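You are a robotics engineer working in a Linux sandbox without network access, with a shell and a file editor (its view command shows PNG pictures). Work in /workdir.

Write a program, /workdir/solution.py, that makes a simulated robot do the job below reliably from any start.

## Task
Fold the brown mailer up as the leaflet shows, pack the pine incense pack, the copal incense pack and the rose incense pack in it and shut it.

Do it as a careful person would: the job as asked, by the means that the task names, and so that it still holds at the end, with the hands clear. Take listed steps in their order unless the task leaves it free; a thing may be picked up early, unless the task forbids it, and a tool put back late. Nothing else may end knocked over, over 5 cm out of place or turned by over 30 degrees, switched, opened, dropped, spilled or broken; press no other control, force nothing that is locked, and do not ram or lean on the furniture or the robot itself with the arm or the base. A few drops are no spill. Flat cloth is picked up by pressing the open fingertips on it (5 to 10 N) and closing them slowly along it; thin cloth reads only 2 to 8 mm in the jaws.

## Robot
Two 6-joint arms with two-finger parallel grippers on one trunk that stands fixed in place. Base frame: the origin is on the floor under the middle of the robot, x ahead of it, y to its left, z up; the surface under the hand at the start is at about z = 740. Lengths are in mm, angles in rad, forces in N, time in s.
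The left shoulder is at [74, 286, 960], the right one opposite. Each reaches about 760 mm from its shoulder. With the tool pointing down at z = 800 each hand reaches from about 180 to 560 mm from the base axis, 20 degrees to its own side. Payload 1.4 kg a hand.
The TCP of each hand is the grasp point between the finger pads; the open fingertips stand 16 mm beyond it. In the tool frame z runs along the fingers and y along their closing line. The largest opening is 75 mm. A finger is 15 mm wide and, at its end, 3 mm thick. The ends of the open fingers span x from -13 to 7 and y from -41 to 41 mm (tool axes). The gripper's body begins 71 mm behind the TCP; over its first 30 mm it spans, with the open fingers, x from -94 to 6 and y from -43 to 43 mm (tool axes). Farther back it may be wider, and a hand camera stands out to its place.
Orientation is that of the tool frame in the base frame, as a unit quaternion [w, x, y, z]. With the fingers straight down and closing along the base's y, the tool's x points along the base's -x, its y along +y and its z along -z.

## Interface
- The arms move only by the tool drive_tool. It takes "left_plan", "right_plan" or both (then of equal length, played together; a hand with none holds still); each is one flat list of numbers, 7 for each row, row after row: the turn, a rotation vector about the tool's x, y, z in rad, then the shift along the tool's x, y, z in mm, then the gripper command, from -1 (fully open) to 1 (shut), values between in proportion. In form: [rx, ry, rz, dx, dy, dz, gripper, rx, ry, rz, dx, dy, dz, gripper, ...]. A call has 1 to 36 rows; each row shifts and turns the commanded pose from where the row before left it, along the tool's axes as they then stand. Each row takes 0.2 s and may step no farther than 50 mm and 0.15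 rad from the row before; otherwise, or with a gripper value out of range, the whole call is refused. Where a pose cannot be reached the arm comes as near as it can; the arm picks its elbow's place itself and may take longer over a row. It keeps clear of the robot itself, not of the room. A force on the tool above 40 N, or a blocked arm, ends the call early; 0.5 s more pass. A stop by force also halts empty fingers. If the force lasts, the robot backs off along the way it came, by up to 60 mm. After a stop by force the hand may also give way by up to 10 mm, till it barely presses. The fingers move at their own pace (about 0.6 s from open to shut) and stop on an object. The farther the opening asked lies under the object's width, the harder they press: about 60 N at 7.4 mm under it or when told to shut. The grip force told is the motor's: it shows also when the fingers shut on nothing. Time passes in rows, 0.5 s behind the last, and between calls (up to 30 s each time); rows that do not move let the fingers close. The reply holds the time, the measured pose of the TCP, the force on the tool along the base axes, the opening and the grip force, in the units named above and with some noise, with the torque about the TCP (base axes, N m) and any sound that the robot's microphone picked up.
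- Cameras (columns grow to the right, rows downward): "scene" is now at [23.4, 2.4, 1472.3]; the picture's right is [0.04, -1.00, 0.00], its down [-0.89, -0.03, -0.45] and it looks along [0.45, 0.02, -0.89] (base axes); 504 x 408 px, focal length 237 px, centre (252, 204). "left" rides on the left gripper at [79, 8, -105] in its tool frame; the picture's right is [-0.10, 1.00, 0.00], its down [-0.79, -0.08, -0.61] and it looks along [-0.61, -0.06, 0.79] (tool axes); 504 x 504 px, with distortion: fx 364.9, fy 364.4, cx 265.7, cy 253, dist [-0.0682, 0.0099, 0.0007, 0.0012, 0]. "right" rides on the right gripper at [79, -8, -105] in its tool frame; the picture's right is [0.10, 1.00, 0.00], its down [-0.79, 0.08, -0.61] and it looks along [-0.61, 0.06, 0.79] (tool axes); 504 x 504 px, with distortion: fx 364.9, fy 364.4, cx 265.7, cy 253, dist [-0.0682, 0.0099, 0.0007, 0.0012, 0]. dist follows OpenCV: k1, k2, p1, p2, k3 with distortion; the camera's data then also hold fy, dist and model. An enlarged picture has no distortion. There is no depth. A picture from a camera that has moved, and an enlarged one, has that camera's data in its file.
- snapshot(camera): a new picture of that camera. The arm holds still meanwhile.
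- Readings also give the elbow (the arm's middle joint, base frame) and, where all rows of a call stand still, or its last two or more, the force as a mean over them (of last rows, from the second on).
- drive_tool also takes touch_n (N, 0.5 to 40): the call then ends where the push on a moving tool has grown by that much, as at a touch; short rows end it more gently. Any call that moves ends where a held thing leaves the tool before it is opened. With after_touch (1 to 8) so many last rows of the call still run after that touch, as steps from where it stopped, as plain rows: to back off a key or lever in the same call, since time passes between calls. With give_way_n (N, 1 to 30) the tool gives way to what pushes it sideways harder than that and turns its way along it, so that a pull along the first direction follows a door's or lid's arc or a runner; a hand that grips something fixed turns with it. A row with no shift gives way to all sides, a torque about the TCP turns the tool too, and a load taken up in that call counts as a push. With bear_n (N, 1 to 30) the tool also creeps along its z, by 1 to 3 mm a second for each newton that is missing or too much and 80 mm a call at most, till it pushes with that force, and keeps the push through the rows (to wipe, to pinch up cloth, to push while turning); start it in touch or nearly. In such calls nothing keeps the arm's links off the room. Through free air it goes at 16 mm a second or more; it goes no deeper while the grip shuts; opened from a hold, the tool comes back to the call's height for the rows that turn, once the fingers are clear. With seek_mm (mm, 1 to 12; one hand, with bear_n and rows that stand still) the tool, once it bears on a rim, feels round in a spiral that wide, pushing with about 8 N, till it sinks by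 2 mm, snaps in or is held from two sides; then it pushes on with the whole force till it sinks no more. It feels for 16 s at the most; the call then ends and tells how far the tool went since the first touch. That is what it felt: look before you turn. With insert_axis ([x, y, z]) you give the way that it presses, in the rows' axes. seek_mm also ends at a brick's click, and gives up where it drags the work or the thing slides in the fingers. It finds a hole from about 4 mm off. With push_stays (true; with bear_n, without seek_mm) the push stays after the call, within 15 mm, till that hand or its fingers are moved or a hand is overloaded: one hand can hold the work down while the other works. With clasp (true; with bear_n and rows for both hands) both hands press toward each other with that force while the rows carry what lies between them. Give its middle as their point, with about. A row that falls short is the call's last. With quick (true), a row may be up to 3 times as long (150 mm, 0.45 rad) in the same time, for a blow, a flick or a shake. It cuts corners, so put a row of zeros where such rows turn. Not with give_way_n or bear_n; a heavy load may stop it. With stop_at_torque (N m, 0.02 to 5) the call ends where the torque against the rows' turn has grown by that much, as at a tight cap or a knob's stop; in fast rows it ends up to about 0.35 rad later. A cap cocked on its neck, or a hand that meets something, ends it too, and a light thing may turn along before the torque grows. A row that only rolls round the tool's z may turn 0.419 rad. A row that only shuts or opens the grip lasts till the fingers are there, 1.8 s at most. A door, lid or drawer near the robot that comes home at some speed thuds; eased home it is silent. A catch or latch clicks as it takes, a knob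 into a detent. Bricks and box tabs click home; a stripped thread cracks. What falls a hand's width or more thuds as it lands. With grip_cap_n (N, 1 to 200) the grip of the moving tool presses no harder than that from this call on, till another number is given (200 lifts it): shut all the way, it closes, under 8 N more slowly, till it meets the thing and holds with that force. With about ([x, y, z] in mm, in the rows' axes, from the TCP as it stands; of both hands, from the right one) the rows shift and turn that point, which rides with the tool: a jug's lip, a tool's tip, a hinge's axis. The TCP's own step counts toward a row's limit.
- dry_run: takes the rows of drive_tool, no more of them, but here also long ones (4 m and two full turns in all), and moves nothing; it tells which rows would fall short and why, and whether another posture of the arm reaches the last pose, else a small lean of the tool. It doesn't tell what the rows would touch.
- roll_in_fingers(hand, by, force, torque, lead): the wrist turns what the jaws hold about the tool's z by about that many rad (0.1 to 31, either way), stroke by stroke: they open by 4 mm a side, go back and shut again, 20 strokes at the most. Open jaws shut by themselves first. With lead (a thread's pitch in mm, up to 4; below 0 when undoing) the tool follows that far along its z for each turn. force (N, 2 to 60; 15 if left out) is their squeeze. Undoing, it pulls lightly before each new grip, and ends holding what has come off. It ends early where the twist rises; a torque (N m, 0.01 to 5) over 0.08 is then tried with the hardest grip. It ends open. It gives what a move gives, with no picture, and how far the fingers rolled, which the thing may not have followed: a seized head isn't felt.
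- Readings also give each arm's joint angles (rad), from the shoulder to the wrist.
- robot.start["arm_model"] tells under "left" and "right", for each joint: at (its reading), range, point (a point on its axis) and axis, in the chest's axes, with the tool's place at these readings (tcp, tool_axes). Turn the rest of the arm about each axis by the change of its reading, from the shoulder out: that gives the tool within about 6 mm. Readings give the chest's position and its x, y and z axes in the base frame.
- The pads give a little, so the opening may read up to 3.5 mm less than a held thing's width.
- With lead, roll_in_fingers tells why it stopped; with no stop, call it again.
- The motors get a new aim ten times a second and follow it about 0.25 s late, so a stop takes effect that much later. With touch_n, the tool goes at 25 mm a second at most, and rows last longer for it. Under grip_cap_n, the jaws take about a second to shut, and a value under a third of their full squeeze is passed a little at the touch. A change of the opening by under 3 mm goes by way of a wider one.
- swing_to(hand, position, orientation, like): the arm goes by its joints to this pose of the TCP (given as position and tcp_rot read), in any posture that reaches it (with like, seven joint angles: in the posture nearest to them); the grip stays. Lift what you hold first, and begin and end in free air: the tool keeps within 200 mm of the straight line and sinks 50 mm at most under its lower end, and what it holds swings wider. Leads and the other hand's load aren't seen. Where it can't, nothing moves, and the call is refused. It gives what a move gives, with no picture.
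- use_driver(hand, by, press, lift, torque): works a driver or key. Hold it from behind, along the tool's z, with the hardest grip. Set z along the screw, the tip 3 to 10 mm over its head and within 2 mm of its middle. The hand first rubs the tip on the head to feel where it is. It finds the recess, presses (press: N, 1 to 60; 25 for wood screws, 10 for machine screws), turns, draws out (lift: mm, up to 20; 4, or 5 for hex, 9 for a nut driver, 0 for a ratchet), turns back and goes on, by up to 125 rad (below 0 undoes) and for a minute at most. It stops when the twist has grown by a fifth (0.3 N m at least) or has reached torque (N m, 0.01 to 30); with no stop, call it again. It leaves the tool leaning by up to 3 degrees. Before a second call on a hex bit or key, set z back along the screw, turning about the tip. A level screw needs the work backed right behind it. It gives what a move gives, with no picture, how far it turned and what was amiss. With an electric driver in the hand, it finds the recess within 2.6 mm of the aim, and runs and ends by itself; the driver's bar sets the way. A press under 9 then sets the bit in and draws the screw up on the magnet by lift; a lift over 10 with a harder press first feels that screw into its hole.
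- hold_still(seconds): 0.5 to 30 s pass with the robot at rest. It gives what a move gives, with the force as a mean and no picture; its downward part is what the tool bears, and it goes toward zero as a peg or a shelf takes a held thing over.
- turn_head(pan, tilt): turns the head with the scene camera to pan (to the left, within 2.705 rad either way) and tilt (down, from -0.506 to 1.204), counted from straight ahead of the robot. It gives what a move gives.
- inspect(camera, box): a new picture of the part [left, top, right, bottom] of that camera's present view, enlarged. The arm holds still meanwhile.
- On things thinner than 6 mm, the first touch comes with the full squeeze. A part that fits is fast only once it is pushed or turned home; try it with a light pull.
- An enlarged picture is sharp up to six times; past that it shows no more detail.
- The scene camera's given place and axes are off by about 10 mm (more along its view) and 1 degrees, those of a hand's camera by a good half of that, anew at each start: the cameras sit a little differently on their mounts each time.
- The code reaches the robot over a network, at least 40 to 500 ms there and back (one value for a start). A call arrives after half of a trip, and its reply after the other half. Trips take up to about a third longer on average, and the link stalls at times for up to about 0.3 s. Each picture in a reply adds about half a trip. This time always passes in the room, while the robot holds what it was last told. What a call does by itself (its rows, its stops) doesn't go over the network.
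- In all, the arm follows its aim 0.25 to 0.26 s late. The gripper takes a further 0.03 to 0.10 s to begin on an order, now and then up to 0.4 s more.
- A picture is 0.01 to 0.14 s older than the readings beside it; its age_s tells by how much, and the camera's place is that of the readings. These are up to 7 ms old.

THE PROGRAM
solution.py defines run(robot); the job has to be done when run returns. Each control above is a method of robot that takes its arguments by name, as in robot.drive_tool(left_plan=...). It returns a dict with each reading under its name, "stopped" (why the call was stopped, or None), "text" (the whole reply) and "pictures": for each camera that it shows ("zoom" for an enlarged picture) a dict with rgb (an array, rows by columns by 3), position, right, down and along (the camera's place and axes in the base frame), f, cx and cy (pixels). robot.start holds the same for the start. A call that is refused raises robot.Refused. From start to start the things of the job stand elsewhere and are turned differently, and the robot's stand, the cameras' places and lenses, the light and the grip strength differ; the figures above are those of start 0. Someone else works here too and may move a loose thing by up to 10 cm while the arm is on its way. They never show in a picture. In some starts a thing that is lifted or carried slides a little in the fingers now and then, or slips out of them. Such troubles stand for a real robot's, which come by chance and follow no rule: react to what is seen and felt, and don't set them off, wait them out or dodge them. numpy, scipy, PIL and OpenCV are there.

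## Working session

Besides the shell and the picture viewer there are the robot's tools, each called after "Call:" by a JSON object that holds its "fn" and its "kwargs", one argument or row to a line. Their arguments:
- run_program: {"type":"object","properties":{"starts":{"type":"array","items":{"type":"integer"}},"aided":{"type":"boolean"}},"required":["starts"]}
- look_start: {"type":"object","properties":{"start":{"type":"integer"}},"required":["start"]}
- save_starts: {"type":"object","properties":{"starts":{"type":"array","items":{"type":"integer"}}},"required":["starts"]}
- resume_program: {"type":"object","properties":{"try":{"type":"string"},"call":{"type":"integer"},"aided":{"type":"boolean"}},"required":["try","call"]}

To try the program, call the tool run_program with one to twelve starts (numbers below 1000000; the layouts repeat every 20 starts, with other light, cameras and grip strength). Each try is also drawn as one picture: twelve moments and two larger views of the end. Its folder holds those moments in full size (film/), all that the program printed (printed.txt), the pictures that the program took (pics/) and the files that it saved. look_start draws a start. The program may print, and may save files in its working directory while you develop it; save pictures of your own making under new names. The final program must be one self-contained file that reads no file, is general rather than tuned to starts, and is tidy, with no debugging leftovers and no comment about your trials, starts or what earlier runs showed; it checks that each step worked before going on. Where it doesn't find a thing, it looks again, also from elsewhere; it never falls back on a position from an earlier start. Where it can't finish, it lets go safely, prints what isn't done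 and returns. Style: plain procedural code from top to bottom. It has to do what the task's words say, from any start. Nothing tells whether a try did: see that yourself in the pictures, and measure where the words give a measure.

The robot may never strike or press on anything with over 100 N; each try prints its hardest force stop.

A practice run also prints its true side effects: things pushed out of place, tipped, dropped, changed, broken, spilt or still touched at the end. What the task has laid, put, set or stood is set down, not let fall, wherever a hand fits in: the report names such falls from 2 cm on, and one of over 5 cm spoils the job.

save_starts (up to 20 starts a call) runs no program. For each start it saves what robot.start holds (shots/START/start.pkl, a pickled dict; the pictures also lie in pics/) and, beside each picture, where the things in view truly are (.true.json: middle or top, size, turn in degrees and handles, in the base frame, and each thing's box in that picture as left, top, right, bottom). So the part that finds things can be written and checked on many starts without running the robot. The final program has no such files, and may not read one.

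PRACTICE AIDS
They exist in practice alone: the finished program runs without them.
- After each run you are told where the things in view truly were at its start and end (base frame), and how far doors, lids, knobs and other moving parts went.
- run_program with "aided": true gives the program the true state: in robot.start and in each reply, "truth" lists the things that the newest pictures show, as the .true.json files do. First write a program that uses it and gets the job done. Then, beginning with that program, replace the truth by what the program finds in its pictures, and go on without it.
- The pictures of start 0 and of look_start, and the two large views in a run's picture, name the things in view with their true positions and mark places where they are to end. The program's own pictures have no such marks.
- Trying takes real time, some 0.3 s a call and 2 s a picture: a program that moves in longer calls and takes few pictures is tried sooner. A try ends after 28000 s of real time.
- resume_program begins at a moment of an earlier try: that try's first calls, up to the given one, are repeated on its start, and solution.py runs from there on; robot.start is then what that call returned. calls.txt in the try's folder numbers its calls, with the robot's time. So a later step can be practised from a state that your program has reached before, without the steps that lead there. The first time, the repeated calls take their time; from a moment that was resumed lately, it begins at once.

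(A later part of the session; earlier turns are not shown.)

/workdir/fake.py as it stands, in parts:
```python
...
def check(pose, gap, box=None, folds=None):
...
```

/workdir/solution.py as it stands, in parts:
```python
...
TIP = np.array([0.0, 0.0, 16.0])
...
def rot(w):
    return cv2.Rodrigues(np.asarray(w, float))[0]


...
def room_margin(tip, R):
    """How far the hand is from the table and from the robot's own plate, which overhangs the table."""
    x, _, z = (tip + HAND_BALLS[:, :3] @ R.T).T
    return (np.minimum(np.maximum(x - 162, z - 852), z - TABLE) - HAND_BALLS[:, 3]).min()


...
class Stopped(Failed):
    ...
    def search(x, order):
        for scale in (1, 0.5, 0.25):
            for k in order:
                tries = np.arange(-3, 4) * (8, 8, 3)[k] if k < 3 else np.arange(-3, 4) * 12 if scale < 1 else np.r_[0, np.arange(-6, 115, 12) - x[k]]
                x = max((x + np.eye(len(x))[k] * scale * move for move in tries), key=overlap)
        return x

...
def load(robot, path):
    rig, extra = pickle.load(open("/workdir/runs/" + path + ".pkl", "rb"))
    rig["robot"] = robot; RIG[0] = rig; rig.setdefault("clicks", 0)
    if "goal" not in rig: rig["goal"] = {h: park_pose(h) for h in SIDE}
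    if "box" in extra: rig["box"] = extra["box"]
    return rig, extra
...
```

```bash
cd /workdir; for s in 3 1 12; do echo "#### $s"; cut -c1-230 runs/069_start$s/debug.txt; done
```

```text
#### 3
== room 0s call 0
   packs [ 405.5 -310.7    2.1] 0.81 [456.2 315.3  18.4] 0.76 [ 541.9 -224.3   11.8] 0.70
   locate [-0.1 -0.2 -0. ] {'back': 0, 'lid': 1} missed 0.000
   plan 20.0 [array([284., 396.,  30.]), array([ 584., -248.,   30.])]
   pack [456.2 315.3  18.4] 0 [ 2.2 -0.9 -0.2] 0.80
   pack [ 541.9 -224.3   11.8] 16 [ 4.5  2.1 -0.2] 0.57
   packs [ 405.8 -310.8    2.1] 0.82 [278.8 394.   29.4] 0.81 [ 623.7 -242.5    9.2] 0.70
   locate [0.1 0.1 0. ] {'back': 0, 'lid': 1} missed 0.000
   plan 10.0 []
== sliding the blank into reach 40s call 26
   slide [370.8  -9.5  -2. ] [320.  10.  48.] {'left': 5, 'right': 17} [array([13.6, -4.4,  1.9]), array([-0.3,  9. ,  3.8])]  | 325 0 742 yaw -42 tilt 0
   locate [14.2 -9.8  0.1] {'back': -1, 'lid': 1} missed 0.000
   true  | 325 0 742 yaw -42 tilt 0 | mine [334.2   0.2  48.1]
== raising the back wall 61s call 34
   pinch gaps [66.4, 66.4, 66.4] F=41.2 | 323 -2 741 yaw -43 tilt 0
      live F=9.6 | 323 -3 750 yaw -43 tilt 10
   push back short 10.3 miss [-15.    5.9   8.2] [5.4, 8.5, 4.7] [-3.2 -3.6 -4. ]
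   push back short -0.8 miss [-5.2  0.5 13.2] [5.3, 4.7, 1.0] [-5.  -5.6 -5.3]
      live B=107.1 F=12.4 LID=-8.9 TUCK=0.8 | 309 -17 741 yaw -32 tilt 0
   locate [-17.  -16.7  11. ] {'front': 14, 'back': 50, 'lid': 0} missed 0.001
   true TUCK=0.7 | 309 -17 741 yaw -32 tilt 0 | mine [317.3 -16.5  59.1]
== raising the front wall 123s call 65
   !! 133s left hand out of reach, approached as far as the arm can: row 5 (row 5: the arm would meet the robot's body; short by 8.0 mm and 0.017 rad)
STOPPED raise_front a pose was out of reach
 left aim [16.2 22.4  6. ] at [16.2 22.4  6. ] F [-1.3, 1.0, 18.4] gap 0.0  
 right aim [-278.  -181.4  160. ] at [-275.8 -180.4  159.9] F [-1.0, 1.6, -1.4] gap 0.0  
   !! 135s left hand out of reach, approached as far as the arm can: row 2 (row 2: the arm would meet the robot's body; short by 20.0 mm and 0.0 rad)
   locate [-7.9 54.7 -4.8] {'front': 14, 'back': 46, 'lid': -1} missed 0.001
   true TUCK=0.7 | 301 38 741 yaw -36 tilt 0 | mine [309.4  38.2  54.3]
== raising the front wall 140s call 74
   !! 149s left hand out of reach, approached as far as the arm can: row 3 (row 3: the arm would meet the robot's body; short by 5.0 mm and 0.017 rad)
STOPPED raise_front a pose was out of reach
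 left aim [30.8 64.5  1.9] at [30.8 64.5  1.9] F [-6.3, 3.8, 33.8] gap 0.0  
 right aim [-279.4 -226.5  160. ] at [-282.  -229.2  158.8] F [1.7, -1.5, -0.1] gap 18.1  
   !! 150s left hand out of reach, approached as far as the arm can: row 2 (row 2: the arm would meet the robot's body; short by 19.0 mm and 0.0 rad)
   locate [ 2.8 34.8 -7.9] {'front': 13, 'back': 46, 'lid': -1} missed 0.001
   true TUCK=0.7 | 304 73 741 yaw -44 tilt 0 | mine [312.1  73.   46.4]
== raising the front wall 153s call 82
   !! 162s stopped in row 3 (left hand): the force on the tool passed its limit at 43 N (the readings are from after the stop); the commanded pose is now the measured one
STOPPED raise_front stopped in row 3 (left hand): the force on the tool passed its limit at 43 N (the readings are from after the stop); the commanded pose is now the measured one
 left aim [17.2 39.4  7.5] at [17.2 39.4  7.5] F [0.5, 1.1, 2.4] gap 14.0 stopped in row 3 (left hand): the force on the tool passed its limit at 43 N (the readings are from after the stop); the commanded pose is now the measured 
 right aim [-260.2 -272.7  160. ] at [-262.4 -272.5  160.8] F [0.4, 0.8, 0.5] gap 35.9 stopped in row 3 (left hand): the force on the tool passed its limit at 43 N (the readings are from after the stop); the commanded pose is now 
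   locate [ 4.   0.9 -0.2] {'front': 14, 'back': 46, 'lid': -2} missed 0.000
   true TUCK=0.7 | 308 74 741 yaw -45 tilt 0 | mine [316.1  73.9  46.2]
== raising the front wall 167s call 90
   push front short 34.9 miss [34.3 -2.3  8.3] [-11.6, -11.7, 1.6] [5.6 5.8 0. ]
   !! 186s left hand out of reach, approached as far as the arm can: row 1 (row 1: the arm would meet the robot's body; short by 4.0 mm and 0.017 rad)
STOPPED raise_front a pose was out of reach
 left aim [13.  29.3  1.1] at [13.  29.3  1.1] F [1.1, 7.5, 31.0] gap 0.0  
 right aim [-81.4 -71.5  53. ] at [-81.4 -71.5  53. ] F [-11.6, -14.6, -0.4] gap 0.0  
EXC Failed('too many stops') [('raising the front wall', 167.0)] ['do_job:1838', 'fold_tray:1776', 'repeat:1704', 'attempt:1688', 'ALARM:1938']
#### 1
== room 0s call 0
   packs [ 418.6 -251.1   -9.8] 0.82 [352.  394.4  15. ] 0.78 [ 470.1 -155.2    6.8] 0.70
   locate [ 0.1 -0.2  0. ] {'back': 0, 'lid': 1} missed 0.000
   plan 60.0 [array([ 564., -212.,   30.]), array([292., 460.,  15.]), array([ 524., -164.,   30.])]
   pack [ 418.6 -251.1   -9.8] 12 [8.8 0.7 0.5] 0.68
   pack [352.  394.4  15. ] 0 [ 3.6 -1.8  0. ] 0.79
   pack [ 470.1 -155.2    6.8] 8 [ 4.5  2.5 -0.2] 0.57
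   packs [ 560.2 -220.4   28.7] 0.82 [289.3 459.9  14.7] 0.78 [ 518.7 -168.    31.8] 0.65
   locate [-0.   0.1 -0. ] {'back': 0, 'lid': 1} missed 0.000
== sliding the blank into reach 65s call 42
   !! 74s stopped in row 3 (right hand): the force on the tool passed its limit at 40 N (the readings are from after the stop); the commanded pose is now the measured one
STOPPED slide stopped in row 3 (right hand): the force on the tool passed its limit at 40 N (the readings are from after the stop); the commanded pose is now the measured one
 left aim [119.2 143.5   2.7] at [119.2 143.5   2.7] F [0.2, 0.4, -0.6] gap 0.0 stopped in row 3 (right hand): the force on the tool passed its limit at 40 N (the readings are from after the stop); the commanded pose is now the me
 right aim [ 119.9 -145.6    3. ] at [ 119.9 -145.6    3. ] F [0.2, 0.1, -0.1] gap 0.0 stopped in row 3 (right hand): the force on the tool passed its limit at 40 N (the readings are from after the stop); the commanded pose is now
   locate [-1.5  0.8 -0.1] {'back': 0, 'lid': 1} missed 0.000
   true  | 292 70 742 yaw -98 tilt 0 | mine [283.   72.7  -7.8]
== sliding the blank into reach 82s call 50
   !! 92s stopped in row 3 (right hand): the force on the tool passed its limit at 40 N (the readings are from after the stop); the commanded pose is now the measured one
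STOPPED slide stopped in row 3 (right hand): the force on the tool passed its limit at 40 N (the readings are from after the stop); the commanded pose is now the measured one
 left aim [119.6 140.3   2.5] at [119.6 140.3   2.5] F [0.2, 0.2, -0.4] gap 0.0 stopped in row 3 (right hand): the force on the tool passed its limit at 40 N (the readings are from after the stop); the commanded pose is now the me
 right aim [ 117.  -143.9    2.9] at [ 117.  -143.9    2.9] F [1.8, -0.8, 2.2] gap 0.0 stopped in row 3 (right hand): the force on the tool passed its limit at 40 N (the readings are from after the stop); the commanded pose is now
   locate [-2.6 -0.3  0.2] {'back': 0, 'lid': 1} missed 0.001
   true  | 289 70 742 yaw -98 tilt 0 | mine [280.4  72.4  -7.6]
== sliding the blank into reach 100s call 58
   slide [280.4  72.4  -7.6] [320.  60.  48.] {'left': 5, 'right': 23} [array([-0.9,  6.3,  1.2]), array([9.3, 0.8, 3.5])]  | 342 48 742 yaw -49 tilt 0
   locate [12.7 -9.2 -6.9] {'back': 0, 'lid': 1} missed 0.000
   true  | 341 48 742 yaw -49 tilt 0 | mine [332.7  50.8  41.1]
== sliding the blank into reach 119s call 66
   slide [332.7  50.8  41.1] [320.  60.  48.] {'left': 5, 'right': 23} [array([19. ,  2.4,  1.6]), array([-0.4,  1.3,  1.8])]  | 335 61 742 yaw -45 tilt 0
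   locate [ 4.9  2.2 -1.8] {'back': 0, 'lid': 1} missed 0.000
   true  | 334 60 742 yaw -44 tilt 0 | mine [324.9  62.2  46.2]
== raising the back wall 136s call 74
   pinch gaps [67.4, 67.2, 67.2] F=41.0 | 332 58 741 yaw -45 tilt 0
      live F=9.7 | 332 58 750 yaw -44 tilt 10
   push back short 10.0 miss [-13.8   5.6   6.2] [5.2, 5.0, 1.7] [-3.3 -3.5 -4. ]
   push back short 0.9 miss [-5.6  2.  10. ] [3.7, 5.3, 1.1] [-5.2 -5.5 -5.3]
      live B=107.9 F=12.6 LID=-8.8 TUCK=0.8 | 319 47 741 yaw -35 tilt 0
   locate [-14.3 -11.8   9.6] {'front': 14, 'back': 51, 'lid': -1} missed 0.001
   true TUCK=0.7 | 320 48 741 yaw -35 tilt 0 | mine [310.6  50.4  55.9]
== raising the front wall 205s call 105
   !! 216s left hand out of reach, approached as far as the arm can: row 5 (row 5: the arm would meet the robot's body; short by 11.0 mm and 0.035 rad)
STOPPED raise_front a pose was out of reach
 left aim [15.6 23.   5.4] at [15.6 23.   5.4] F [-0.4, -0.6, 15.6] gap 0.0  
 right aim [-291.4 -221.   160. ] at [-290.7 -220.4  159.9] F [-0.3, 0.5, -0.1] gap 0.0  
   !! 218s left hand out of reach, approached as far as the arm can: row 2 (row 2: the arm would meet the robot's body; short by 20.0 mm and 0.0 rad)
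   locate [-9.7 43.5 -4.2] {'front': 15, 'back': 48, 'lid': -1} missed 0.001
   true TUCK=0.7 | 310 92 741 yaw -39 tilt 0 | mine [300.9  93.9  51.6]
== raising the front wall 220s call 113
   !! 229s stopped in row 8 (left hand): the force on the tool passed its limit at 40 N (the readings are from after the stop); the commanded pose is now the measured one
STOPPED raise_front stopped in row 8 (left hand): the force on the tool passed its limit at 40 N (the readings are from after the stop); the commanded pose is now the measured one
 left aim [22.9 64.5  7.1] at [22.9 64.5  7.1] F [-0.6, -0.3, 1.5] gap 0.0 stopped in row 8 (left hand): the force on the tool passed its limit at 40 N (the readings are from after the stop); the commanded pose is now the measured
 right aim [-285.3 -263.   160. ] at [-288.4 -263.3  158.7] F [0.0, -0.1, -0.2] gap 17.9 stopped in row 8 (left hand): the force on the tool passed its limit at 40 N (the readings are from after the stop); the commanded pose is no
EXC Failed('too many stops') [('raising the front wall', 220.4)] ['do_job:1838', 'fold_tray:1776', 'repeat:1704', 'attempt:1688', 'ALARM:1938']
#### 12
== room 0s call 0
   packs [ 454.9 -367.3    0.2] 0.88 [349.4 269.3   4.7] 0.82 [ 466.6 -281.4   20.3] 0.69
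   locate [-0.3 -0.1  0.1] {'back': 0, 'lid': 0} missed 0.001
   plan -40.0 [array([232., 296.,  30.]), array([ 544., -364.,   15.]), array([ 512., -304.,   30.])]
   pack [349.4 269.3   4.7] -16 [ 0.4 -1.2 -0.6] 0.81
   pack [ 454.9 -367.3    0.2] 8 [ 0.8  4.5 -0.3] 0.84
   pack [ 466.6 -281.4   20.3] 0 [ 0.4  3.3 -0.3] 0.72
   packs [ 545.3 -370.1   15.3] 0.81 [241.6 302.2  30.2] 0.71 [ 513.  -307.4   32.4] 0.47
   locate [-0.  0. -0.] {'back': 0, 'lid': 1} missed 0.001
== sliding the blank into reach 61s call 42
   !! 70s stopped in row 3 (right hand): the force on the tool passed its limit at 40 N (the readings are from after the stop); the commanded pose is now the measured one
STOPPED slide stopped in row 3 (right hand): the force on the tool passed its limit at 40 N (the readings are from after the stop); the commanded pose is now the measured one
 left aim [121.9 142.9   1.8] at [121.9 142.9   1.8] F [-0.5, -0.6, 0.2] gap 0.0 stopped in row 3 (right hand): the force on the tool passed its limit at 40 N (the readings are from after the stop); the commanded pose is now the m
 right aim [ 118.7 -142.7    3.1] at [ 118.7 -142.7    3.1] F [0.9, -0.9, 1.0] gap 0.0 stopped in row 3 (right hand): the force on the tool passed its limit at 40 N (the readings are from after the stop); the commanded pose is now
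   locate [-6.8  0.8 -0.3] {'back': 0, 'lid': 0} missed 0.001
   true  | 231 -98 742 yaw -86 tilt 0 | mine [231.1 -96.9   4.7]
== sliding the blank into reach 78s call 50
   slide [231.1 -96.9   4.7] [320. -40.  48.] {'left': 5, 'right': 11} [array([17.5, 22.1,  1.2]), array([-32.3, -26. ,   0.8])] Rbe=2.1 Rw=0.7 | 298 -18 742 yaw -58 tilt 0
   locate [-10.3  12.3  -5. ] {'back': 0, 'lid': 1} missed 0.001
   true Lbe=1.0 Rfe=1.2 | 310 -29 742 yaw -48 tilt 0 | mine [309.7 -27.7  43. ]
== raising the back wall 98s call 58
   !! 108s right hand out of reach, approached as far as the arm can: row 6 (row 6: the arm would meet the robot's body; short by 3.0 mm and 0.017 rad)
STOPPED raise_back a pose was out of reach
 left aim [252.1 240.3 160. ] at [252.9 239.5 158.1] F [-0.6, -1.2, 0.2] gap 0.0  
 right aim [-87.2 -59.9   2.8] at [-87.2 -59.9   2.8] F [0.7, -0.3, 24.4] gap 74.6  
   locate [-2.  -5.4 -1.2] {'front': 1, 'back': 0, 'lid': 1} missed 0.000
   true Rfe=1.2 | 308 -35 742 yaw -49 tilt 0 | mine [307.7 -33.1  41.8]
== raising the back wall 115s call 65
   !! 122s right hand out of reach, approached as far as the arm can: row 3 (row 3: the arm would meet the robot's body; short by 3.0 mm and 0.0 rad)
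STOPPED raise_back a pose was out of reach
 left aim [256.1 252.9 160. ] at [255.2 254.1 160.2] F [-1.4, -0.8, -0.2] gap 18.0  
 right aim [-114.6  -63.2    6.6] at [-114.6  -63.2    6.6] F [-3.2, -4.5, 22.7] gap 74.4  
   locate [-0.2 -0.1 -0.1] {'front': 3, 'back': -1, 'lid': 2} missed 0.001
   true Rfe=1.2 | 308 -35 742 yaw -49 tilt 0 | mine [307.5 -33.2  41.7]
== raising the back wall 129s call 70
   !! 140s right hand out of reach, approached as far as the arm can: row 5 (row 5: the arm would meet the robot's body; short by 4.0 mm and 0.017 rad)
STOPPED raise_back a pose was out of reach
 left aim [254.2 251.1 160. ] at [255.  252.1 159.7] F [-0.2, 0.8, 0.1] gap 36.0  
 right aim [-89.2 -60.6  -0.2] at [-89.2 -60.6  -0.2] F [-3.5, -0.8, 30.5] gap 74.9  
EXC Failed('too many stops') [('raising the back wall', 128.9)] ['do_job:1838', 'fold_tray:1775', 'repeat:1704', 'attempt:1688', 'ALARM:1938']
```

```bash
cd /workdir && for s in 17 5 7; do echo "#### $s"; cut -c1-230 runs/069_start$s/debug.txt | grep -v "   pack\|   plan"; done
```

```text
#### 17
== room 0s call 0
   locate [ 0.1  0.1 -0. ] {'back': 0, 'lid': 1} missed 0.000
   locate [ 0.1  0.  -0. ] {'back': 0, 'lid': 1} missed 0.000
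== sliding the blank into reach 47s call 30
   slide [ 302.  -193.9   13.2] [320. -50.  48.] {'left': 5, 'right': 8} [array([-0.5,  5.6,  1.3]), array([3. , 7.2, 1.6])]  | 328 -37 742 yaw -40 tilt 0
   locate [-28.8  15.1  -5.1] {'back': 0, 'lid': 1} missed 0.001
   true Lw=1.0 | 302 -32 742 yaw -46 tilt 0 | mine [291.2 -34.9  42.9]
== sliding the blank into reach 68s call 38
   slide [291.2 -34.9  42.9] [320. -50.  48.] {'left': 5, 'right': 8} [array([-28.5,  30.6,   1.3]), array([-19.8, -16.5,   0.6])] Lw=1.0 | 302 -32 742 yaw -46 tilt 0
   locate [-24.9   9.6  -4.9] {'back': 0, 'lid': 1} missed 0.001
   true Lw=1.0 | 306 -37 742 yaw -46 tilt 0 | mine [295.1 -40.4  43.1]
== sliding the blank into reach 85s call 46
   slide [295.1 -40.4  43.1] [320. -50.  48.] {'left': 5, 'right': 8} [array([-24.1,  24.5,   1.4]), array([-17.5, -20.2,   0.6])] Lw=1.0 | 306 -37 742 yaw -46 tilt 0
   locate [-17.7   5.9  -3.7] {'back': 0, 'lid': 1} missed 0.001
   true Lw=1.0 | 313 -41 742 yaw -45 tilt 0 | mine [302.3 -44.1  44.3]
== sliding the blank into reach 102s call 54
   slide [302.3 -44.1  44.3] [320. -50.  48.] {'left': 5, 'right': 8} [array([-22.1,  21.9,   1.2]), array([-11.4, -18.1,   0.7])] Lw=1.0 | 313 -41 742 yaw -45 tilt 0
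   locate [-16.9   5.1  -3.4] {'back': 0, 'lid': 1} missed 0.001
   true Lw=0.9 | 314 -42 742 yaw -45 tilt 0 | mine [303.1 -44.9  44.6]
EXC Failed("sliding the blank into reach didn't succeed") [('sliding the blank into reach', 102.3)] ['do_job:1838', 'fold_tray:1774', 'repeat:1707']
#### 5
== room 0s call 0
   locate [-0.2 -0.2 -0. ] {'back': 0, 'lid': 0} missed 0.000
   locate [ 0. -0.  0.] {'back': 0, 'lid': 0} missed 0.000
== sliding the blank into reach 59s call 42
   slide [329.1  65.6  25.2] [320.  20.  48.] {'left': 5, 'right': 17} [array([8. , 2. , 1.8]), array([0.6, 5.5, 4. ])]  | 327 29 742 yaw -42 tilt 0
   locate [-28.7  11.5  -5.2] {'back': 0, 'lid': 1} missed 0.000
   true Lw=1.2 | 299 36 742 yaw -47 tilt 0 | mine [291.3  31.5  42.8]
== sliding the blank into reach 76s call 50
   slide [291.3  31.5  42.8] [320.  20.  48.] {'left': 5, 'right': 17} [array([-26.6,  22.8,   2. ]), array([ 4. , -2.6,  1.9])] Lw=1.2 | 317 35 741 yaw -44 tilt 0
   locate [-6.1  5.2 -2.2] {'back': 0, 'lid': 1} missed 0.001
   true Lw=1.2 | 322 30 742 yaw -44 tilt 0 | mine [313.9  25.2  45.8]
== raising the back wall 92s call 58
   pinch gaps [65.8, 65.5, 65.5] F=41.1 | 320 29 741 yaw -44 tilt 0
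   !! 133s stopped in row 4 (left hand): the force on the tool passed its limit at 40 N (the readings are from after the stop); the commanded pose is now the measured one
STOPPED raise_back stopped in row 4 (left hand): the force on the tool passed its limit at 40 N (the readings are from after the stop); the commanded pose is now the measured one
 left aim [221.9 100.8   8.9] at [221.9 100.8   8.9] F [1.4, 0.6, -0.6] gap 0.0 stopped in row 4 (left hand): the force on the tool passed its limit at 40 N (the readings are from after the stop); the commanded pose is now the mea
 right aim [-90. -30.   6.] at [-91.2 -30.9   6.7] F [-0.5, -1.5, 2.9] gap 0.0 stopped in row 4 (left hand): the force on the tool passed its limit at 40 N (the readings are from after the stop); the commanded pose is now the meas
   locate [2.6 1.2 2.3] {'front': 12, 'back': 0, 'lid': 1} missed 0.000
   true Lw=1.2 | 324 31 742 yaw -41 tilt 0 | mine [316.6  26.5  48.1]
== raising the back wall 141s call 81
   pinch gaps [65.0, 65.0, 65.0] F=48.8 Ro=0.7 | 322 28 741 yaw -42 tilt 0
      live F=11.9 Lw=1.1 Ro=0.7 | 321 27 752 yaw -42 tilt 12
   push back short 8.4 miss [-15.6   6.   13.9] [5.3, 6.9, 3.5] [-3.2 -3.6 -4. ]
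   push back short -1.1 miss [-6.6  0.4 17.2] [5.7, 7.9, 3.2] [-4.7 -5.3 -5.1]
      live B=107.0 F=15.7 Lw=1.1 LID=-11.2 TUCK=0.7 | 310 17 741 yaw -33 tilt 0
   locate [-15.5 -14.9   8.3] {'front': 16, 'back': 50, 'lid': 0} missed 0.000
   true Lw=1.1 TUCK=0.7 | 310 17 741 yaw -33 tilt 0 | mine [301.   11.5  56.4]
== raising the front wall 206s call 112
   !! 216s left hand out of reach, approached as far as the arm can: row 5 (row 5: the arm would meet the robot's body; short by 15.0 mm and 0.052 rad)
STOPPED raise_front a pose was out of reach
 left aim [15.4 26.3  5.4] at [15.4 26.3  5.4] F [-3.7, 1.9, 19.9] gap 0.0  
 right aim [-272.  -215.5  160. ] at [-270.2 -214.2  159.7] F [-0.7, 0.2, -0.3] gap 0.0  
   !! 218s left hand out of reach, approached as far as the arm can: row 2 (row 2: the arm would meet the robot's body; short by 19.0 mm and 0.0 rad)
   locate [-4.4 48.1 -4.7] {'front': 16, 'back': 47, 'lid': -1} missed 0.000
   true Lw=1.0 | 305 64 742 yaw -38 tilt 0 | mine [296.7  59.6  51.7]
== raising the front wall 220s call 120
   !! 231s left hand out of reach, approached as far as the arm can: row 4 (row 4: the arm would meet the robot's body; short by 10.0 mm and 0.035 rad)
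   !! 231s stopped in row 5 (left hand): the force on the tool passed its limit at 41 N (the readings are from after the stop); the commanded pose is now the measured one
STOPPED raise_front stopped in row 5 (left hand): the force on the tool passed its limit at 41 N (the readings are from after the stop); the commanded pose is now the measured one
 left aim [30.2 60.3  6.3] at [30.2 60.3  6.3] F [-0.7, 0.5, 4.4] gap 0.0 stopped in row 5 (left hand): the force on the tool passed its limit at 41 N (the readings are from after the stop); the commanded pose is now the measured 
 right aim [-269.5 -255.4  160. ] at [-273.4 -257.4  158.4] F [-0.8, 1.1, 0.6] gap 17.9 stopped in row 5 (left hand): the force on the tool passed its limit at 41 N (the readings are from after the stop); the commanded pose is now
   locate [1.7 0.5 0.1] {'front': 16, 'back': 47, 'lid': -1} missed 0.000
   true Lw=1.0 | 306 65 741 yaw -38 tilt 0 | mine [298.4  60.2  51.8]
== raising the front wall 236s call 128
   !! 246s left hand out of reach, approached as far as the arm can: row 6 (row 6: the arm would meet the robot's body; short by 17.0 mm and 0.052 rad)
STOPPED raise_front a pose was out of reach
 left aim [14.1 26.7  5.4] at [14.1 26.7  5.4] F [-2.0, 2.3, 21.9] gap 0.0  
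 right aim [-271.3 -253.7  160. ] at [-272.2 -254.1  158.9] F [1.0, -0.5, -0.5] gap 35.9  
EXC Failed('too many stops') [('raising the front wall', 235.6)] ['do_job:1838', 'fold_tray:1776', 'repeat:1704', 'attempt:1688', 'ALARM:1938']
#### 7
== room 0s call 0
   locate [-0.1 -0.1  0. ] {'back': 0, 'lid': 2} missed 0.001
   locate [ 0. -0. -0.] {'back': 0, 'lid': 2} missed 0.001
== sliding the blank into reach 25s call 18
   slide [359.5   1.4  -3.3] [320.  20.  48.] {'left': 5, 'right': 17} [array([12.6, -1.5,  1.9]), array([1.6, 6. , 3.5])]  | 339 14 742 yaw -45 tilt 0
   locate [14.3 -8.8 -3.4] {'back': -1, 'lid': 2} missed 0.000
   true  | 339 14 742 yaw -45 tilt 0 | mine [334.3  11.2  44.6]
== raising the back wall 43s call 26
   pinch gaps [67.2, 67.2, 66.9] F=41.1 | 338 12 741 yaw -45 tilt 0
      live F=9.8 | 337 12 750 yaw -45 tilt 10
   push back short 10.5 miss [-14.2   7.1   5.8] [4.4, 6.7, 1.9] [-3.4 -3.4 -4. ]
   push back short 1.7 miss [-5.9  2.9  8.8] [6.4, 4.1, -0.1] [-5.4 -5.3 -5.3]
      live B=106.8 F=12.7 LID=-8.1 TUCK=0.8 | 323 1 741 yaw -35 tilt 0
   locate [-16.4 -12.6   9.8] {'front': 13, 'back': 50, 'lid': 0} missed 0.001
   true TUCK=0.7 | 324 1 741 yaw -35 tilt 0 | mine [317.9  -1.4  54.4]
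== raising the back wall 105s call 57
   push back short 7.4 miss [-9.8  1.7  3.7] [3.5, 5.9, 3.3] [-2.8 -3.9 -4. ]
   push back short 4.9 miss [-6.9  0.4  3.3] [4.1, 5.6, -0.5] [-4.  -5.6 -4.9]
   push back short 2.1 miss [-4.1 -0.3  4.1] [2.2, 6.0, 5.5] [-4.8 -6.7 -5.5]
      live B=108.6 F=12.9 LID=-7.6 TUCK=0.7 | 311 -12 741 yaw -25 tilt 0
   locate [-12.5 -12.4   9.8] {'front': 14, 'back': 55, 'lid': 0} missed 0.001
   true TUCK=0.7 | 311 -11 741 yaw -25 tilt 0 | mine [305.4 -13.8  64.2]
== raising the front wall 137s call 74
   !! 146s left hand out of reach, approached as far as the arm can: row 3 (row 3: the arm would meet the robot's body; short by 19.0 mm and 0.052 rad)
STOPPED raise_front a pose was out of reach
 left aim [14.2 22.   7.2] at [14.2 22.   7.2] F [-2.3, 4.0, 7.7] gap 0.0  
 right aim [-289.2 -167.1  160. ] at [-286.1 -165.6  161.5] F [-1.5, 1.2, -0.2] gap 0.0  
   !! 147s left hand out of reach, approached as far as the arm can: row 2 (row 2: the arm would meet the robot's body; short by 20.0 mm and 0.0 rad)
   locate [ 1.7 42.8 -7.3] {'front': 14, 'back': 52, 'lid': -1} missed 0.001
   true TUCK=0.7 | 313 31 741 yaw -33 tilt 0 | mine [307.1  29.   56.9]
== raising the front wall 152s call 83
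   !! 162s left hand out of reach, approached as far as the arm can: row 5 (row 5: the arm would meet the robot's body; short by 17.0 mm and 0.052 rad)
STOPPED raise_front a pose was out of reach
 left aim [19.2 32.4  5.5] at [19.2 32.4  5.5] F [-2.5, 3.2, 24.0] gap 0.0  
 right aim [-284.5 -212.7  160. ] at [-288.1 -214.6  158.9] F [0.4, -1.6, 0.2] gap 17.9  
   !! 164s left hand out of reach, approached as far as the arm can: row 2 (row 2: the arm would meet the robot's body; short by 20.0 mm and 0.0 rad)
   locate [-2.2 52.  -6.6] {'front': 14, 'back': 51, 'lid': -1} missed 0.000
   true TUCK=0.7 | 310 83 741 yaw -39 tilt 0 | mine [304.9  81.   50.3]
== raising the front wall 166s call 91
   !! 176s left hand out of reach, approached as far as the arm can: row 5 (row 5: the arm would meet the robot's body; short by 12.0 mm and 0.035 rad)
   !! 176s stopped in row 5 (left hand): the force on the tool passed its limit at 42 N (the readings are from after the stop); the commanded pose is now the measured one
STOPPED raise_front stopped in row 5 (left hand): the force on the tool passed its limit at 42 N (the readings are from after the stop); the commanded pose is now the measured one
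 left aim [23.7 56.2  6.1] at [23.7 56.2  6.1] F [-3.3, 3.7, 9.8] gap 0.0 stopped in row 5 (left hand): the force on the tool passed its limit at 42 N (the readings are from after the stop); the commanded pose is now the measured 
 right aim [-276.6 -262.5  160. ] at [-277.3 -261.   159.8] F [0.0, -0.2, -0.5] gap 35.8 stopped in row 5 (left hand): the force on the tool passed its limit at 42 N (the readings are from after the stop); the commanded pose is no
   locate [ 2.8  1.4 -0.4] {'front': 14, 'back': 51, 'lid': -2} missed 0.000
   true TUCK=0.7 | 312 85 741 yaw -40 tilt 0 | mine [307.7  82.4  49.9]
== raising the front wall 181s call 99
   !! 192s left hand out of reach, approached as far as the arm can: row 7 (row 7: the arm would meet the robot's body; short by 14.0 mm and 0.052 rad)
STOPPED raise_front a pose was out of reach
 left aim [15.8 24.7  3.9] at [15.8 24.7  3.9] F [-1.9, 1.4, 24.9] gap 0.0  
 right aim [-277.3 -262.5  160. ] at [-276.8 -262.2  160.1] F [-1.0, -0.9, -0.3] gap 54.1  
EXC Failed('too many stops') [('raising the front wall', 180.8)] ['do_job:1838', 'fold_tray:1776', 'repeat:1704', 'attempt:1688', 'ALARM:1938']
```

```bash
cd /workdir; cat ps.py t.py lg.py; sed -n 60,140p fake.py
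```

```text
"""random search for a pusher's attitude: goals(x) -> [(goal, folds)]"""
import numpy as np, fake, sys
from fake import g, check, cloud, panel_dist
globals().update({k:v for k,v in g.items() if not k.startswith('__') and k not in ('check',)})
def rig_at(box, **folds):
    return {'box':np.array(box,float),'cal':{h:np.zeros(22) for h in SIDE},'folds':dict(FLAT,**{k.replace('_',' '):v for k,v in folds.items()})}
def rate(rig, hand, items, avoid, other=None, low=0):
    o={'plate':99,'reach':99,'table':99,'avoid':99,'arms':99,'pack':99}; h=hand[0]
    for goal,folds in items:
        pose=(goal[0]-goal[1]@TIP,goal[1]); P={hand:pose}; gp={hand:goal[2]}
        if other: P[OTHER[hand]]=(other[0]-other[1]@TIP,other[1]); gp[OTHER[hand]]=other[2]
        c=check(P,gp); c2=check({hand:command_for(rig,hand,goal)},gp) if goal[3].any() else c
        o['plate']=min(o['plate'],c[h+'plate'][0]-8,c2[h+'plate'][0]-8); o['reach']=min(o['reach'],2*c[h+'reach'][0],2*c2[h+'reach'][0])
        if other: o['arms']=min(o['arms'],c['arms'][0]-4)
        X,r,N=cloud(hand,*pose,goal[2]); Xb=in_box(rig['box'],X); far=np.array([n[:6]!='finger' or int(n[6:])>30 for n in N])
        o['table']=min(o['table'],(Xb[:,2]-r)[far].min()-4)
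        o['pack']=min(o['pack'],np.maximum(Xb[:,2]-r-18,172-abs(Xb[:,1])-r).min())
        for name in avoid: o['avoid']=min(o['avoid'],(panel_dist(Xb,folds,name)-r).min())
    return o
def search(f, lo, hi, n=150, top=3, steps=70):
    rng=np.random.default_rng(0)
    def ev(x):
        o=f(x); return min(o.values()),x,o
    for b in sorted([ev(rng.uniform(lo,hi)) for _ in range(n)],key=lambda t:-t[0])[:top]:
        for i in range(steps):
            c=ev(np.clip(b[1]+rng.normal(0,1,len(lo))*(np.array(hi)-lo)*0.08*(1-i/(steps+10)),lo,hi))
            if c[0]>b[0]: b=c
        print('%.0f'%b[0],np.round(b[1]),{k:round(v) for k,v in b[2].items()})
from ps import *
def f(x):
    o={}
    for y in (-60,0,70):
        rig=rig_at((326,y,47),front=12)
        hold=box_goal(rig,(x[3],x[4],6),leaning("right",x[0],x[1],x[2]),0.,vec(0,0,-18))
        items=[(hold,dict(rig['folds'],back=b,lid=l)) for b,l in ((118,4),(104,5))]
        r=rate(rig,'right',items,['tuck','lid','right wing','back','right back ear'],other=lid_corner_goal(rig,'left',118,400)); r.pop('pack')
        o={k:min(v,o.get(k,99)) for k,v in r.items()}
    return o
print(f((43,166,102,-12,-57)),f((44,138,108,-9,-85)))
search(f,(25,80,40,-12,-95),(48,200,200,10,0),n=150,top=3,steps=80)
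import pickle,sys,numpy as np,runpy,glob
G=runpy.run_path('solution.py')
np.set_printoptions(precision=0,suppress=True,linewidth=200)
run=sys.argv[1]; a,b=float(sys.argv[2]),float(sys.argv[3])
rig=pickle.load(open(sorted(p for p in glob.glob('runs/%s/*.pkl'%run) if p.split('/')[-1] not in ('log.pkl','kept.pkl','true.pkl'))[0] if len(sys.argv)<5 else sys.argv[4],'rb'))[0]
for i,row in enumerate(pickle.load(open('runs/%s/log.pkl'%run,'rb'))):
    k,r,aim,goal=row[:4]; box=row[4] if len(row)>4 else rig['box']
    if not a<=r['time']<=b: continue
    o='%.1f'%r['time']; S=G['rz'](-box[2])
    for h in ('left','right'):
        if h+'_plan' in k:
            p,R=G['tip_pose']({'cal':rig['cal'],'read':r},h); g=goal[h]
            o+=' | %s n%d %s miss %s rot %s F %s gap %.0f'%(h[0],len(k[h+'_plan'])//7,G['in_box'](box,g[0]),S@(p-g[0]),S@np.degrees(G['rotvec'](R@g[1].T)),S@np.array(r[h+'_force']),r[h+'_opening'])
    print(o.replace('. ',' ').replace('.]',']').replace('  ',' '),row[5] if len(row)>5 else '')
    class Refused(Exception): pass
    def __init__(s):
        s.pose = {h: (g['park_pose'](h)[0] + (0, 0, 16), g['park_pose'](h)[1]) for h in clr.SIDE}; s.gap = {h: 75. for h in clr.SIDE}; s.t = 0; s.n = 0; s.rig = None; s.pinch = None
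        s.start = s.reply(); s.known = []
    def reply(s):
        r = {'stopped': None, 'text': 'time', 'time': s.t}
        for h, (p, R) in s.pose.items():
            x, y, z, w = Rotation.from_matrix(R).as_quat()
            r.update({h + '_position': p, h + '_tcp_rot': [w, x, y, z], h + '_force': [0, 0, 0], h + '_ft_torque': [0, 0, 0], h + '_opening': s.gap[h], h + '_grasp_force': 0})
        return r
    def report(s, checks):
        s.n += 1; bad = []
        for k, lim in LIM.items():
            v = min([(*c[k], i) for i, c in enumerate(checks) if k in c], default=(99,))
            if v[0] < lim and not (v[1].startswith('finger') and v[1].endswith('/front') and v[0] > -2): bad.append('%s %.0f %s @%d/%d' % (k, *v, len(checks)))
        if bad:
            f = sys._getframe(); L = []
            while f:
                if f.f_code.co_filename == 'solution.py' and f.f_code.co_name not in ('drive', 'settle', 'drive_held'): L.append('%s:%d' % (f.f_code.co_name, f.f_lineno))
                f = f.f_back
            key = (L[0].split(':')[0], [b.split()[0] for b in bad]); val = min(float(b.split()[1]) for b in bad)
            if key != getattr(s, 'last', (0, 0))[0] or val < s.last[1] - 3: print('  ??', ' '.join(L[:2]), '|', '; '.join(bad)); s.last = key, val
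    def folds_at(s, plans):
        best = (6, s.rig['folds'])
        for h in plans:
            tip = s.pose[h][0] + s.pose[h][1] @ (0, 0, 16)
            for p, f in s.known:
                if np.linalg.norm(p - tip) < best[0]: best = (np.linalg.norm(p - tip), f)
        return best[1] if best[0] < 6 or not s.known else None
    def drive_tool(s, left_plan=None, right_plan=None, **k):
        plans = {h: np.reshape(p, (-1, 7)) for h, p in (('left', left_plan), ('right', right_plan)) if p is not None}; C = []
        if 'grip_cap_n' in k: s.pinch = next(iter(plans)) if k['grip_cap_n'] < 19 else None
        for i in range(len(next(iter(plans.values())))):
            for h, rows in plans.items():
                p, R = s.pose[h]; r = rows[i]; s.pose[h] = (p + R @ r[3:6], R @ clr.rot(r[:3])); s.gap[h] = (1 - r[6]) * 37.5
                if s.pinch and s.gap[h] < 1 and h == s.pinch: s.gap[h] = 66.
                if np.linalg.norm(r[:3]) > .15 or np.linalg.norm(r[3:6]) > 50: print('  ?? row too long', r)
            C.append(check(s.pose, s.gap, s.rig['box'], None if 66. in s.gap.values() else s.folds_at(plans))); s.t += .2
        for h in plans:
            goal = s.rig['goal'][h]
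            if goal[3].any():
                o = check({h: s.command(dict(s.rig, cal={h: np.zeros(22)}), h, goal)}, s.gap)
                C[-1].update({k: (v[0], v[1] + '*') for k, v in o.items() if k[1:] in ('plate', 'reach') and v[0] < C[-1][k][0]})
        s.report(C); s.t += .7; return s.reply()
    def snapshot(s, camera): return {}
    def hold_still(s, seconds): s.t += seconds; return s.reply()
def setup(box):
    R = Fake()
    def cached(robot):
        rig = {"robot": R, "read": R.start, "cal": {h: np.zeros(22) for h in clr.SIDE}, "goal": {}, "aim": {}, "trim": {}, "folds": dict(g['FLAT']), "clicks": 0, "box": np.array(box, float)}
        for h in clr.SIDE: g['restart_from_here'](rig, h, 75.)
        R.rig = rig; return rig
    def loaded(robot, path):
        import pickle; rig = cached(robot); old = pickle.load(open('/workdir/runs/' + path + '.pkl', 'rb'))[0]
        for k in ('folds', 'box', 'hold', 'goal'):
            if k in old: rig[k] = old[k]
        for h in clr.SIDE:
            t, Rr = rig['goal'][h][:2]; R.pose[h] = rig['aim'][h] = (t - Rr @ (0, 0, 16), Rr); R.gap[h] = rig['goal'][h][2]
        rig['read'] = R.reply(); return rig
    def resumed(robot, start, box, **folds):
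        rig = cached(robot); rig['box'] = np.array(box, float); rig['folds'].update({k.replace('_', ' '): v for k, v in folds.items()}); return rig
    g.update(resumed=resumed)
    none = lambda *a, **k: None; g.update(look_down=none, look=none, pack_map=none, fit_pack=lambda v, l, p, *a: (p, 1.0))
    g.update(cached=cached, truth=lambda *a, **k: {}, state=none, save=none, sync=none, locate=none, PEEK=none, focus=none, live=none, learn=none, load=lambda r, p: (loaded(r, p), {}), DEBUG=none, CHECK=none, ALARM=none, STAGE=lambda rig,w: print('==',w,round(R.t)))
    g.update(make_room=lambda rig: float(sys.argv[4]), holds_pack=lambda *a: True)
    left=[np.array(p,float) for p in ((556,float(sys.argv[4])-280,15),(544,float(sys.argv[4])-216,30),(270,float(sys.argv[4])+350,15))] if len(sys.argv)>4 else []
    def find_packs(rig,n):
        g['travel'](rig,**{h:g['park_pose'](h) for h in clr.SIDE}); return None,left[3-n:]
    _grip=g['grip']; g['grip']=lambda rig,h,gap,cap=200: max(_grip(rig,h,gap,cap),3.)
    _roll=g['roll_side']; g['roll_side']=lambda *a: _roll(*a) or True
    g['find_packs']=find_packs
    g['within_reach'] = lambda hand, p, R: (p, R)
    _sf=g['square_front']
    def square_front(rig): rig['folds'].update(back=76., front=76.); _sf(rig)
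    g['square_front']=square_front
    R.command = g['command_for']; g['command_for'] = lambda rig, hand, goal: (goal[0] - goal[1] @ (0, 0, 16), goal[1])
    return R
def watch(R):
    pg, rg, dh, dr = g['push_goal'], g['roll_goal'], g['drive_held'], g['drive']; seen = []
    def push_goal(rig, folds, *a, **k):
        r = pg(rig, folds, *a, **k); seen.append((r[0], {n: max(v, rig['folds'][n]) for n, v in folds.items()})); return r
```

```bash
cd /workdir && python3 lg.py 069_start17 47 90 | cut -c1-330; echo; python3 lg.py 069_start1 65 76 | cut -c1-330; echo; python3 lg.py 069_start5 120 134 | cut -c1-330
cat > pm.py <<'E'
import pickle,sys,numpy as np,runpy,glob,re
G=runpy.run_path('solution.py'); globals().update(G)
import fake
np.set_printoptions(precision=0,suppress=True,linewidth=200)
for f in sorted(glob.glob('runs/06[89]_*/log.pkl')):
    L=pickle.load(open(f,'rb'))
    for i,row in enumerate(L):
        k,r,aim=row[:3]
        m=re.search(r"(left|right) hand out of reach.*?row (\d+): the arm would meet the robot's body; short by ([\d.]+) mm",r['text'])
        if not m or i==0: continue
        h=m.group(1); p,R=L[i-1][2][h]; rows=np.reshape(k[h+'_plan'],(-1,7)); o=[]
        for j,w in enumerate(rows[:int(m.group(2))]):
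            p=p+R@w[3:6]; R=R@rot(w[:3]); c=fake.check({h:(p,R)},{h:(1-w[6])*37.5})[h[0]+'plate']
            o.append('%.0f/%.0f%s'%(room_margin(p+R@TIP,R),c[0],c[1]))
        print(f[5:16],h,'short',m.group(3),o[-3:],p+R@TIP)
E
python3 pm.py
```

```text
52.7 | l n12 [122 141 80] miss [2 2 2] rot [-0 -0 1] F [-4 5 -0] gap 0 | r n12 [ 124 -142  80] miss [-3 -1 1] rot [-0 0 -0] F [-4 1 -0] gap 0  | 315 -191 741 yaw -76 tilt 0
54.1 | l n3 [122 141 12] miss [ 1 -1 4] rot [-0 -0 1] F [-3 5 2] gap 0 | r n3 [ 124 -142  12] miss [ 1 -3 2] rot [-0 -0 -1] F [-3 0 2] gap 0  | 315 -191 741 yaw -76 tilt 0
55.1 | l n1 [122 141 12] miss [ 2 -1 2] rot [-0 -0 1] F [ 1 0 -0] gap 0 | r n1 [ 124 -142  12] miss [ 1 -1 2] rot [-0 -0 -0] F [-1 0 1] gap 0  | 315 -191 741 yaw -76 tilt 0
56.7 | l n4 [122 124  0] miss [-2 19 -0] rot [3 1 0] F [-4 9 6] gap 0 | r n4 [ 124 -125  0] miss [ -2 -14  1] rot [-2 0 -1] F [-2 -4 4] gap 0  | 315 -191 741 yaw -76 tilt 0
62.6 | l n25 [ 76 311  0] miss [1 6 1] rot [ 1 -0 2] F [ 1 -3 8] gap 0 | r n25 [227 108  0] miss [5 6 2] rot [ 0 -1 1] F [-4 -2 3] gap 0  | 328 -37 742 yaw -40 tilt 0
64.5 | l n5 [120 133 80] miss [ 1 4 -7] rot [ 0 -0 0] F [ 0 1 -1] gap 0 | r n5 [ 127 -133  80] miss [ 1 3 -1] rot [-0 -0 -0] F [-7 3 1] gap 0 Lw=1.0 | 302 -32 742 yaw -46 tilt 0
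67.7 | l n12 [278 237 160] miss [ 0 2 -1] rot [ 0 -0 -1] F [-5 3 -1] gap 0 | r n12 [-227 -218 160] miss [ 2 -2 -1] rot [0 0 0] F [ 0 0 -1] gap 0 Lw=1.0 | 302 -32 742 yaw -46 tilt 0
72.8 | l n12 [120 141 80] miss [-0 -0 1] rot [-0 0 1] F [-0 3 2] gap 0 | r n12 [ 125 -143  80] miss [ 0 -1 1] rot [ 0 -0 -0] F [ 3 -2 -0] gap 0 Lw=1.0 | 302 -32 742 yaw -46 tilt 0
74.2 | l n3 [120 141 12] miss [-0 -3 2] rot [-0 0 0] F [-1 -0 0] gap 0 | r n3 [ 125 -143  12] miss [-0 0 4] rot [ 0 -0 -0] F [-9 2 1] gap 0 Lw=1.0 | 302 -32 742 yaw -46 tilt 0
75.2 | l n1 [120 141 12] miss [-0 -0 0] rot [-0 0 0] F [-0 1 1] gap 0 | r n1 [ 125 -143  12] miss [-1 -0 -0] rot [ 0 0 -0] F [-3 0 0] gap 0 Lw=1.0 | 302 -32 742 yaw -46 tilt 0
76.9 | l n4 [120 124  0] miss [-1 19 1] rot [3 1 0] F [-1 3 8] gap 0 | r n4 [ 125 -126  0] miss [ -3 -14  1] rot [-2 1 -1] F [ 2 -3 4] gap 0 Lw=1.0 | 302 -32 742 yaw -46 tilt 0
79.8 | l n10 [121 100  0] miss [ 0 42 1] rot [ 8 -0 1] F [-3 9 8] gap 0 | r n10 [ 150 -148  0] miss [-26  1  1] rot [ 0 6 -1] F [-7 3 6] gap 0 Lw=1.0 | 302 -32 742 yaw -46 tilt 0
81.8 | l n5 [120 130 80] miss [ 4 4 -4] rot [ 0 -1 0] F [-1 -0 -3] gap 0 | r n5 [ 127 -134  80] miss [-3 2 -7] rot [ 0 1 -0] F [-5 1 -0] gap 0 Lw=1.0 | 306 -37 742 yaw -46 tilt 0
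85.1 | l n12 [278 237 160] miss [ 0 2 -0] rot [-0 -1 -1] F [-1 0 -0] gap 0 | r n12 [-227 -218 160] miss [ 1 -1 -1] rot [-0 0 -0] F [ 2 -5 0] gap 0 Lw=1.0 | 306 -37 742 yaw -46 tilt 0

70.8 | l n12 [124 141 80] miss [-2 3 1] rot [0 0 1] F [-4 0 -0] gap 0 | r n12 [ 124 -142  80] miss [-2 -1 0] rot [-0 0 -0] F [-3 -3 0] gap 0  | 293 69 741 yaw -98 tilt 0
72.2 | l n3 [124 141 12] miss [2 2 1] rot [ 0 -0 1] F [ 2 -1 0] gap 0 | r n3 [ 124 -142  12] miss [ 1 -0 3] rot [ 0 -0 -0] F [0 0 2] gap 0  | 293 69 741 yaw -98 tilt 0
73.2 | l n1 [124 141 12] miss [ 0 0 -1] rot [ 0 -0 0] F [-0 1 0] gap 0 | r n1 [ 124 -142  12] miss [-0 -1 1] rot [ 0 -0 -0] F [0 1 0] gap 0  | 293 69 741 yaw -98 tilt 0
74.5 | l n4 [124 124  0] miss [-4 19 3] rot [0 1 0] F [ 0 0 -1] gap 0 | r n4 [ 124 -125  0] miss [ -4 -21  3] rot [-1 0 -0] F [ 0 0 -0] gap 0  | 293 69 741 yaw -98 tilt 0

123.5 | r n15 [-90 -30 110] miss [-2 -2 1] rot [-0 0 -1] F [-2 -1 -2] gap 0 F=13.6 Lw=1.2 | 320 29 742 yaw -44 tilt 0
125.0 | r n4 [-90 -30 28] miss [ 2 -2 4] rot [-0 -0 -0] F [ 0 -1 1] gap 0 F=13.6 Lw=1.2 | 320 29 742 yaw -44 tilt 0
125.9 | r n1 [-90 -30 28] miss [ 1 -1 2] rot [-0 -0 -0] F [-2 1 0] gap 0 F=13.6 Lw=1.2 | 320 29 742 yaw -44 tilt 0
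127.3 | r n4 [-90 -30  6] miss [-2 -1 -0] rot [-0 0 -0] F [-1 0 8] gap 0 F=9.5 Lw=1.2 | 320 28 750 yaw -44 tilt 10
129.2 | l n6 [241 126 110] miss [-3 2 1] rot [ 0 -0 -0] F [-5 1 0] gap 0 F=9.5 Lw=1.2 | 320 28 750 yaw -44 tilt 10
130.5 | l n3 [241 126 22] miss [-2 2 2] rot [ 0 -0 0] F [-1 -0 1] gap 0 F=9.5 Lw=1.2 | 320 28 750 yaw -44 tilt 10
131.4 | l n1 [241 126 22] miss [-2 1 -0] rot [ 0 0 -0] F [-6 1 2] gap 0 F=9.5 Lw=1.2 | 320 28 750 yaw -44 tilt 10
133.0 | l n4 [211 84  8] miss [11 17 1] rot [0 1 1] F [ 1 -1 -1] gap 0 F=9.5 Lw=1.2 | 320 28 750 yaw -44 tilt 10
069_start1/ left short 11.0 ['6/18cam', '-2/10cam', '-10/2cam'] [262. 109. 712.]
069_start1/ left short 20.0 ['-27/-14cam', '-28/-15cam'] [236. 135. 720.]
069_start12 right short 3.0 ['31/20finger87', '27/15finger87', '23/11finger87'] [ 253. -155.  718.]
069_start12 right short 3.0 ['44/33finger87', '41/31finger87', '39/29finger87'] [ 281. -137.  748.]
069_start12 right short 4.0 ['32/21finger87', '28/17finger87', '24/12finger87'] [ 256. -154.  727.]
069_start3/ left short 8.0 ['4/17cam', '-2/10cam', '-9/4cam'] [260.  60. 705.]
069_start3/ left short 20.0 ['-22/-10cam', '-25/-12cam'] [237.  87. 711.]
069_start3/ left short 5.0 ['28/40cam', '21/33cam', '13/26cam'] [280.  78. 731.]
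069_start3/ left short 19.0 ['-14/-1cam', '-16/-3cam'] [237. 124. 727.]
069_start3/ left short 4.0 ['-11/2cam'] [216. 137. 708.]
069_start5/ left short 15.0 ['6/18cam', '-2/10cam', '-10/3cam'] [258.  76. 715.]
069_start5/ left short 19.0 ['-26/-13cam', '-27/-14cam'] [232. 105. 722.]
069_start5/ left short 10.0 ['25/37cam', '16/29cam', '8/21cam'] [271. 101. 729.]
069_start5/ left short 17.0 ['3/16cam', '-5/8cam', '-13/-0cam'] [243. 130. 713.]
069_start7/ left short 19.0 ['4/16cam', '-3/9cam', '-10/2cam'] [277.  31. 722.]
069_start7/ left short 20.0 ['-39/-26cam', '-42/-29cam'] [232.  86. 710.]
069_start7/ left short 17.0 ['8/20cam', '0/13cam', '-7/5cam'] [262.  89. 716.]
069_start7/ left short 20.0 ['-23/-10cam', '-24/-12cam'] [237. 116. 724.]
069_start7/ left short 12.0 ['22/35cam', '14/27cam', '6/19cam'] [264. 134. 722.]
069_start7/ left short 14.0 ['2/15cam', '-6/7cam', '-14/-1cam'] [236. 160. 709.]
```

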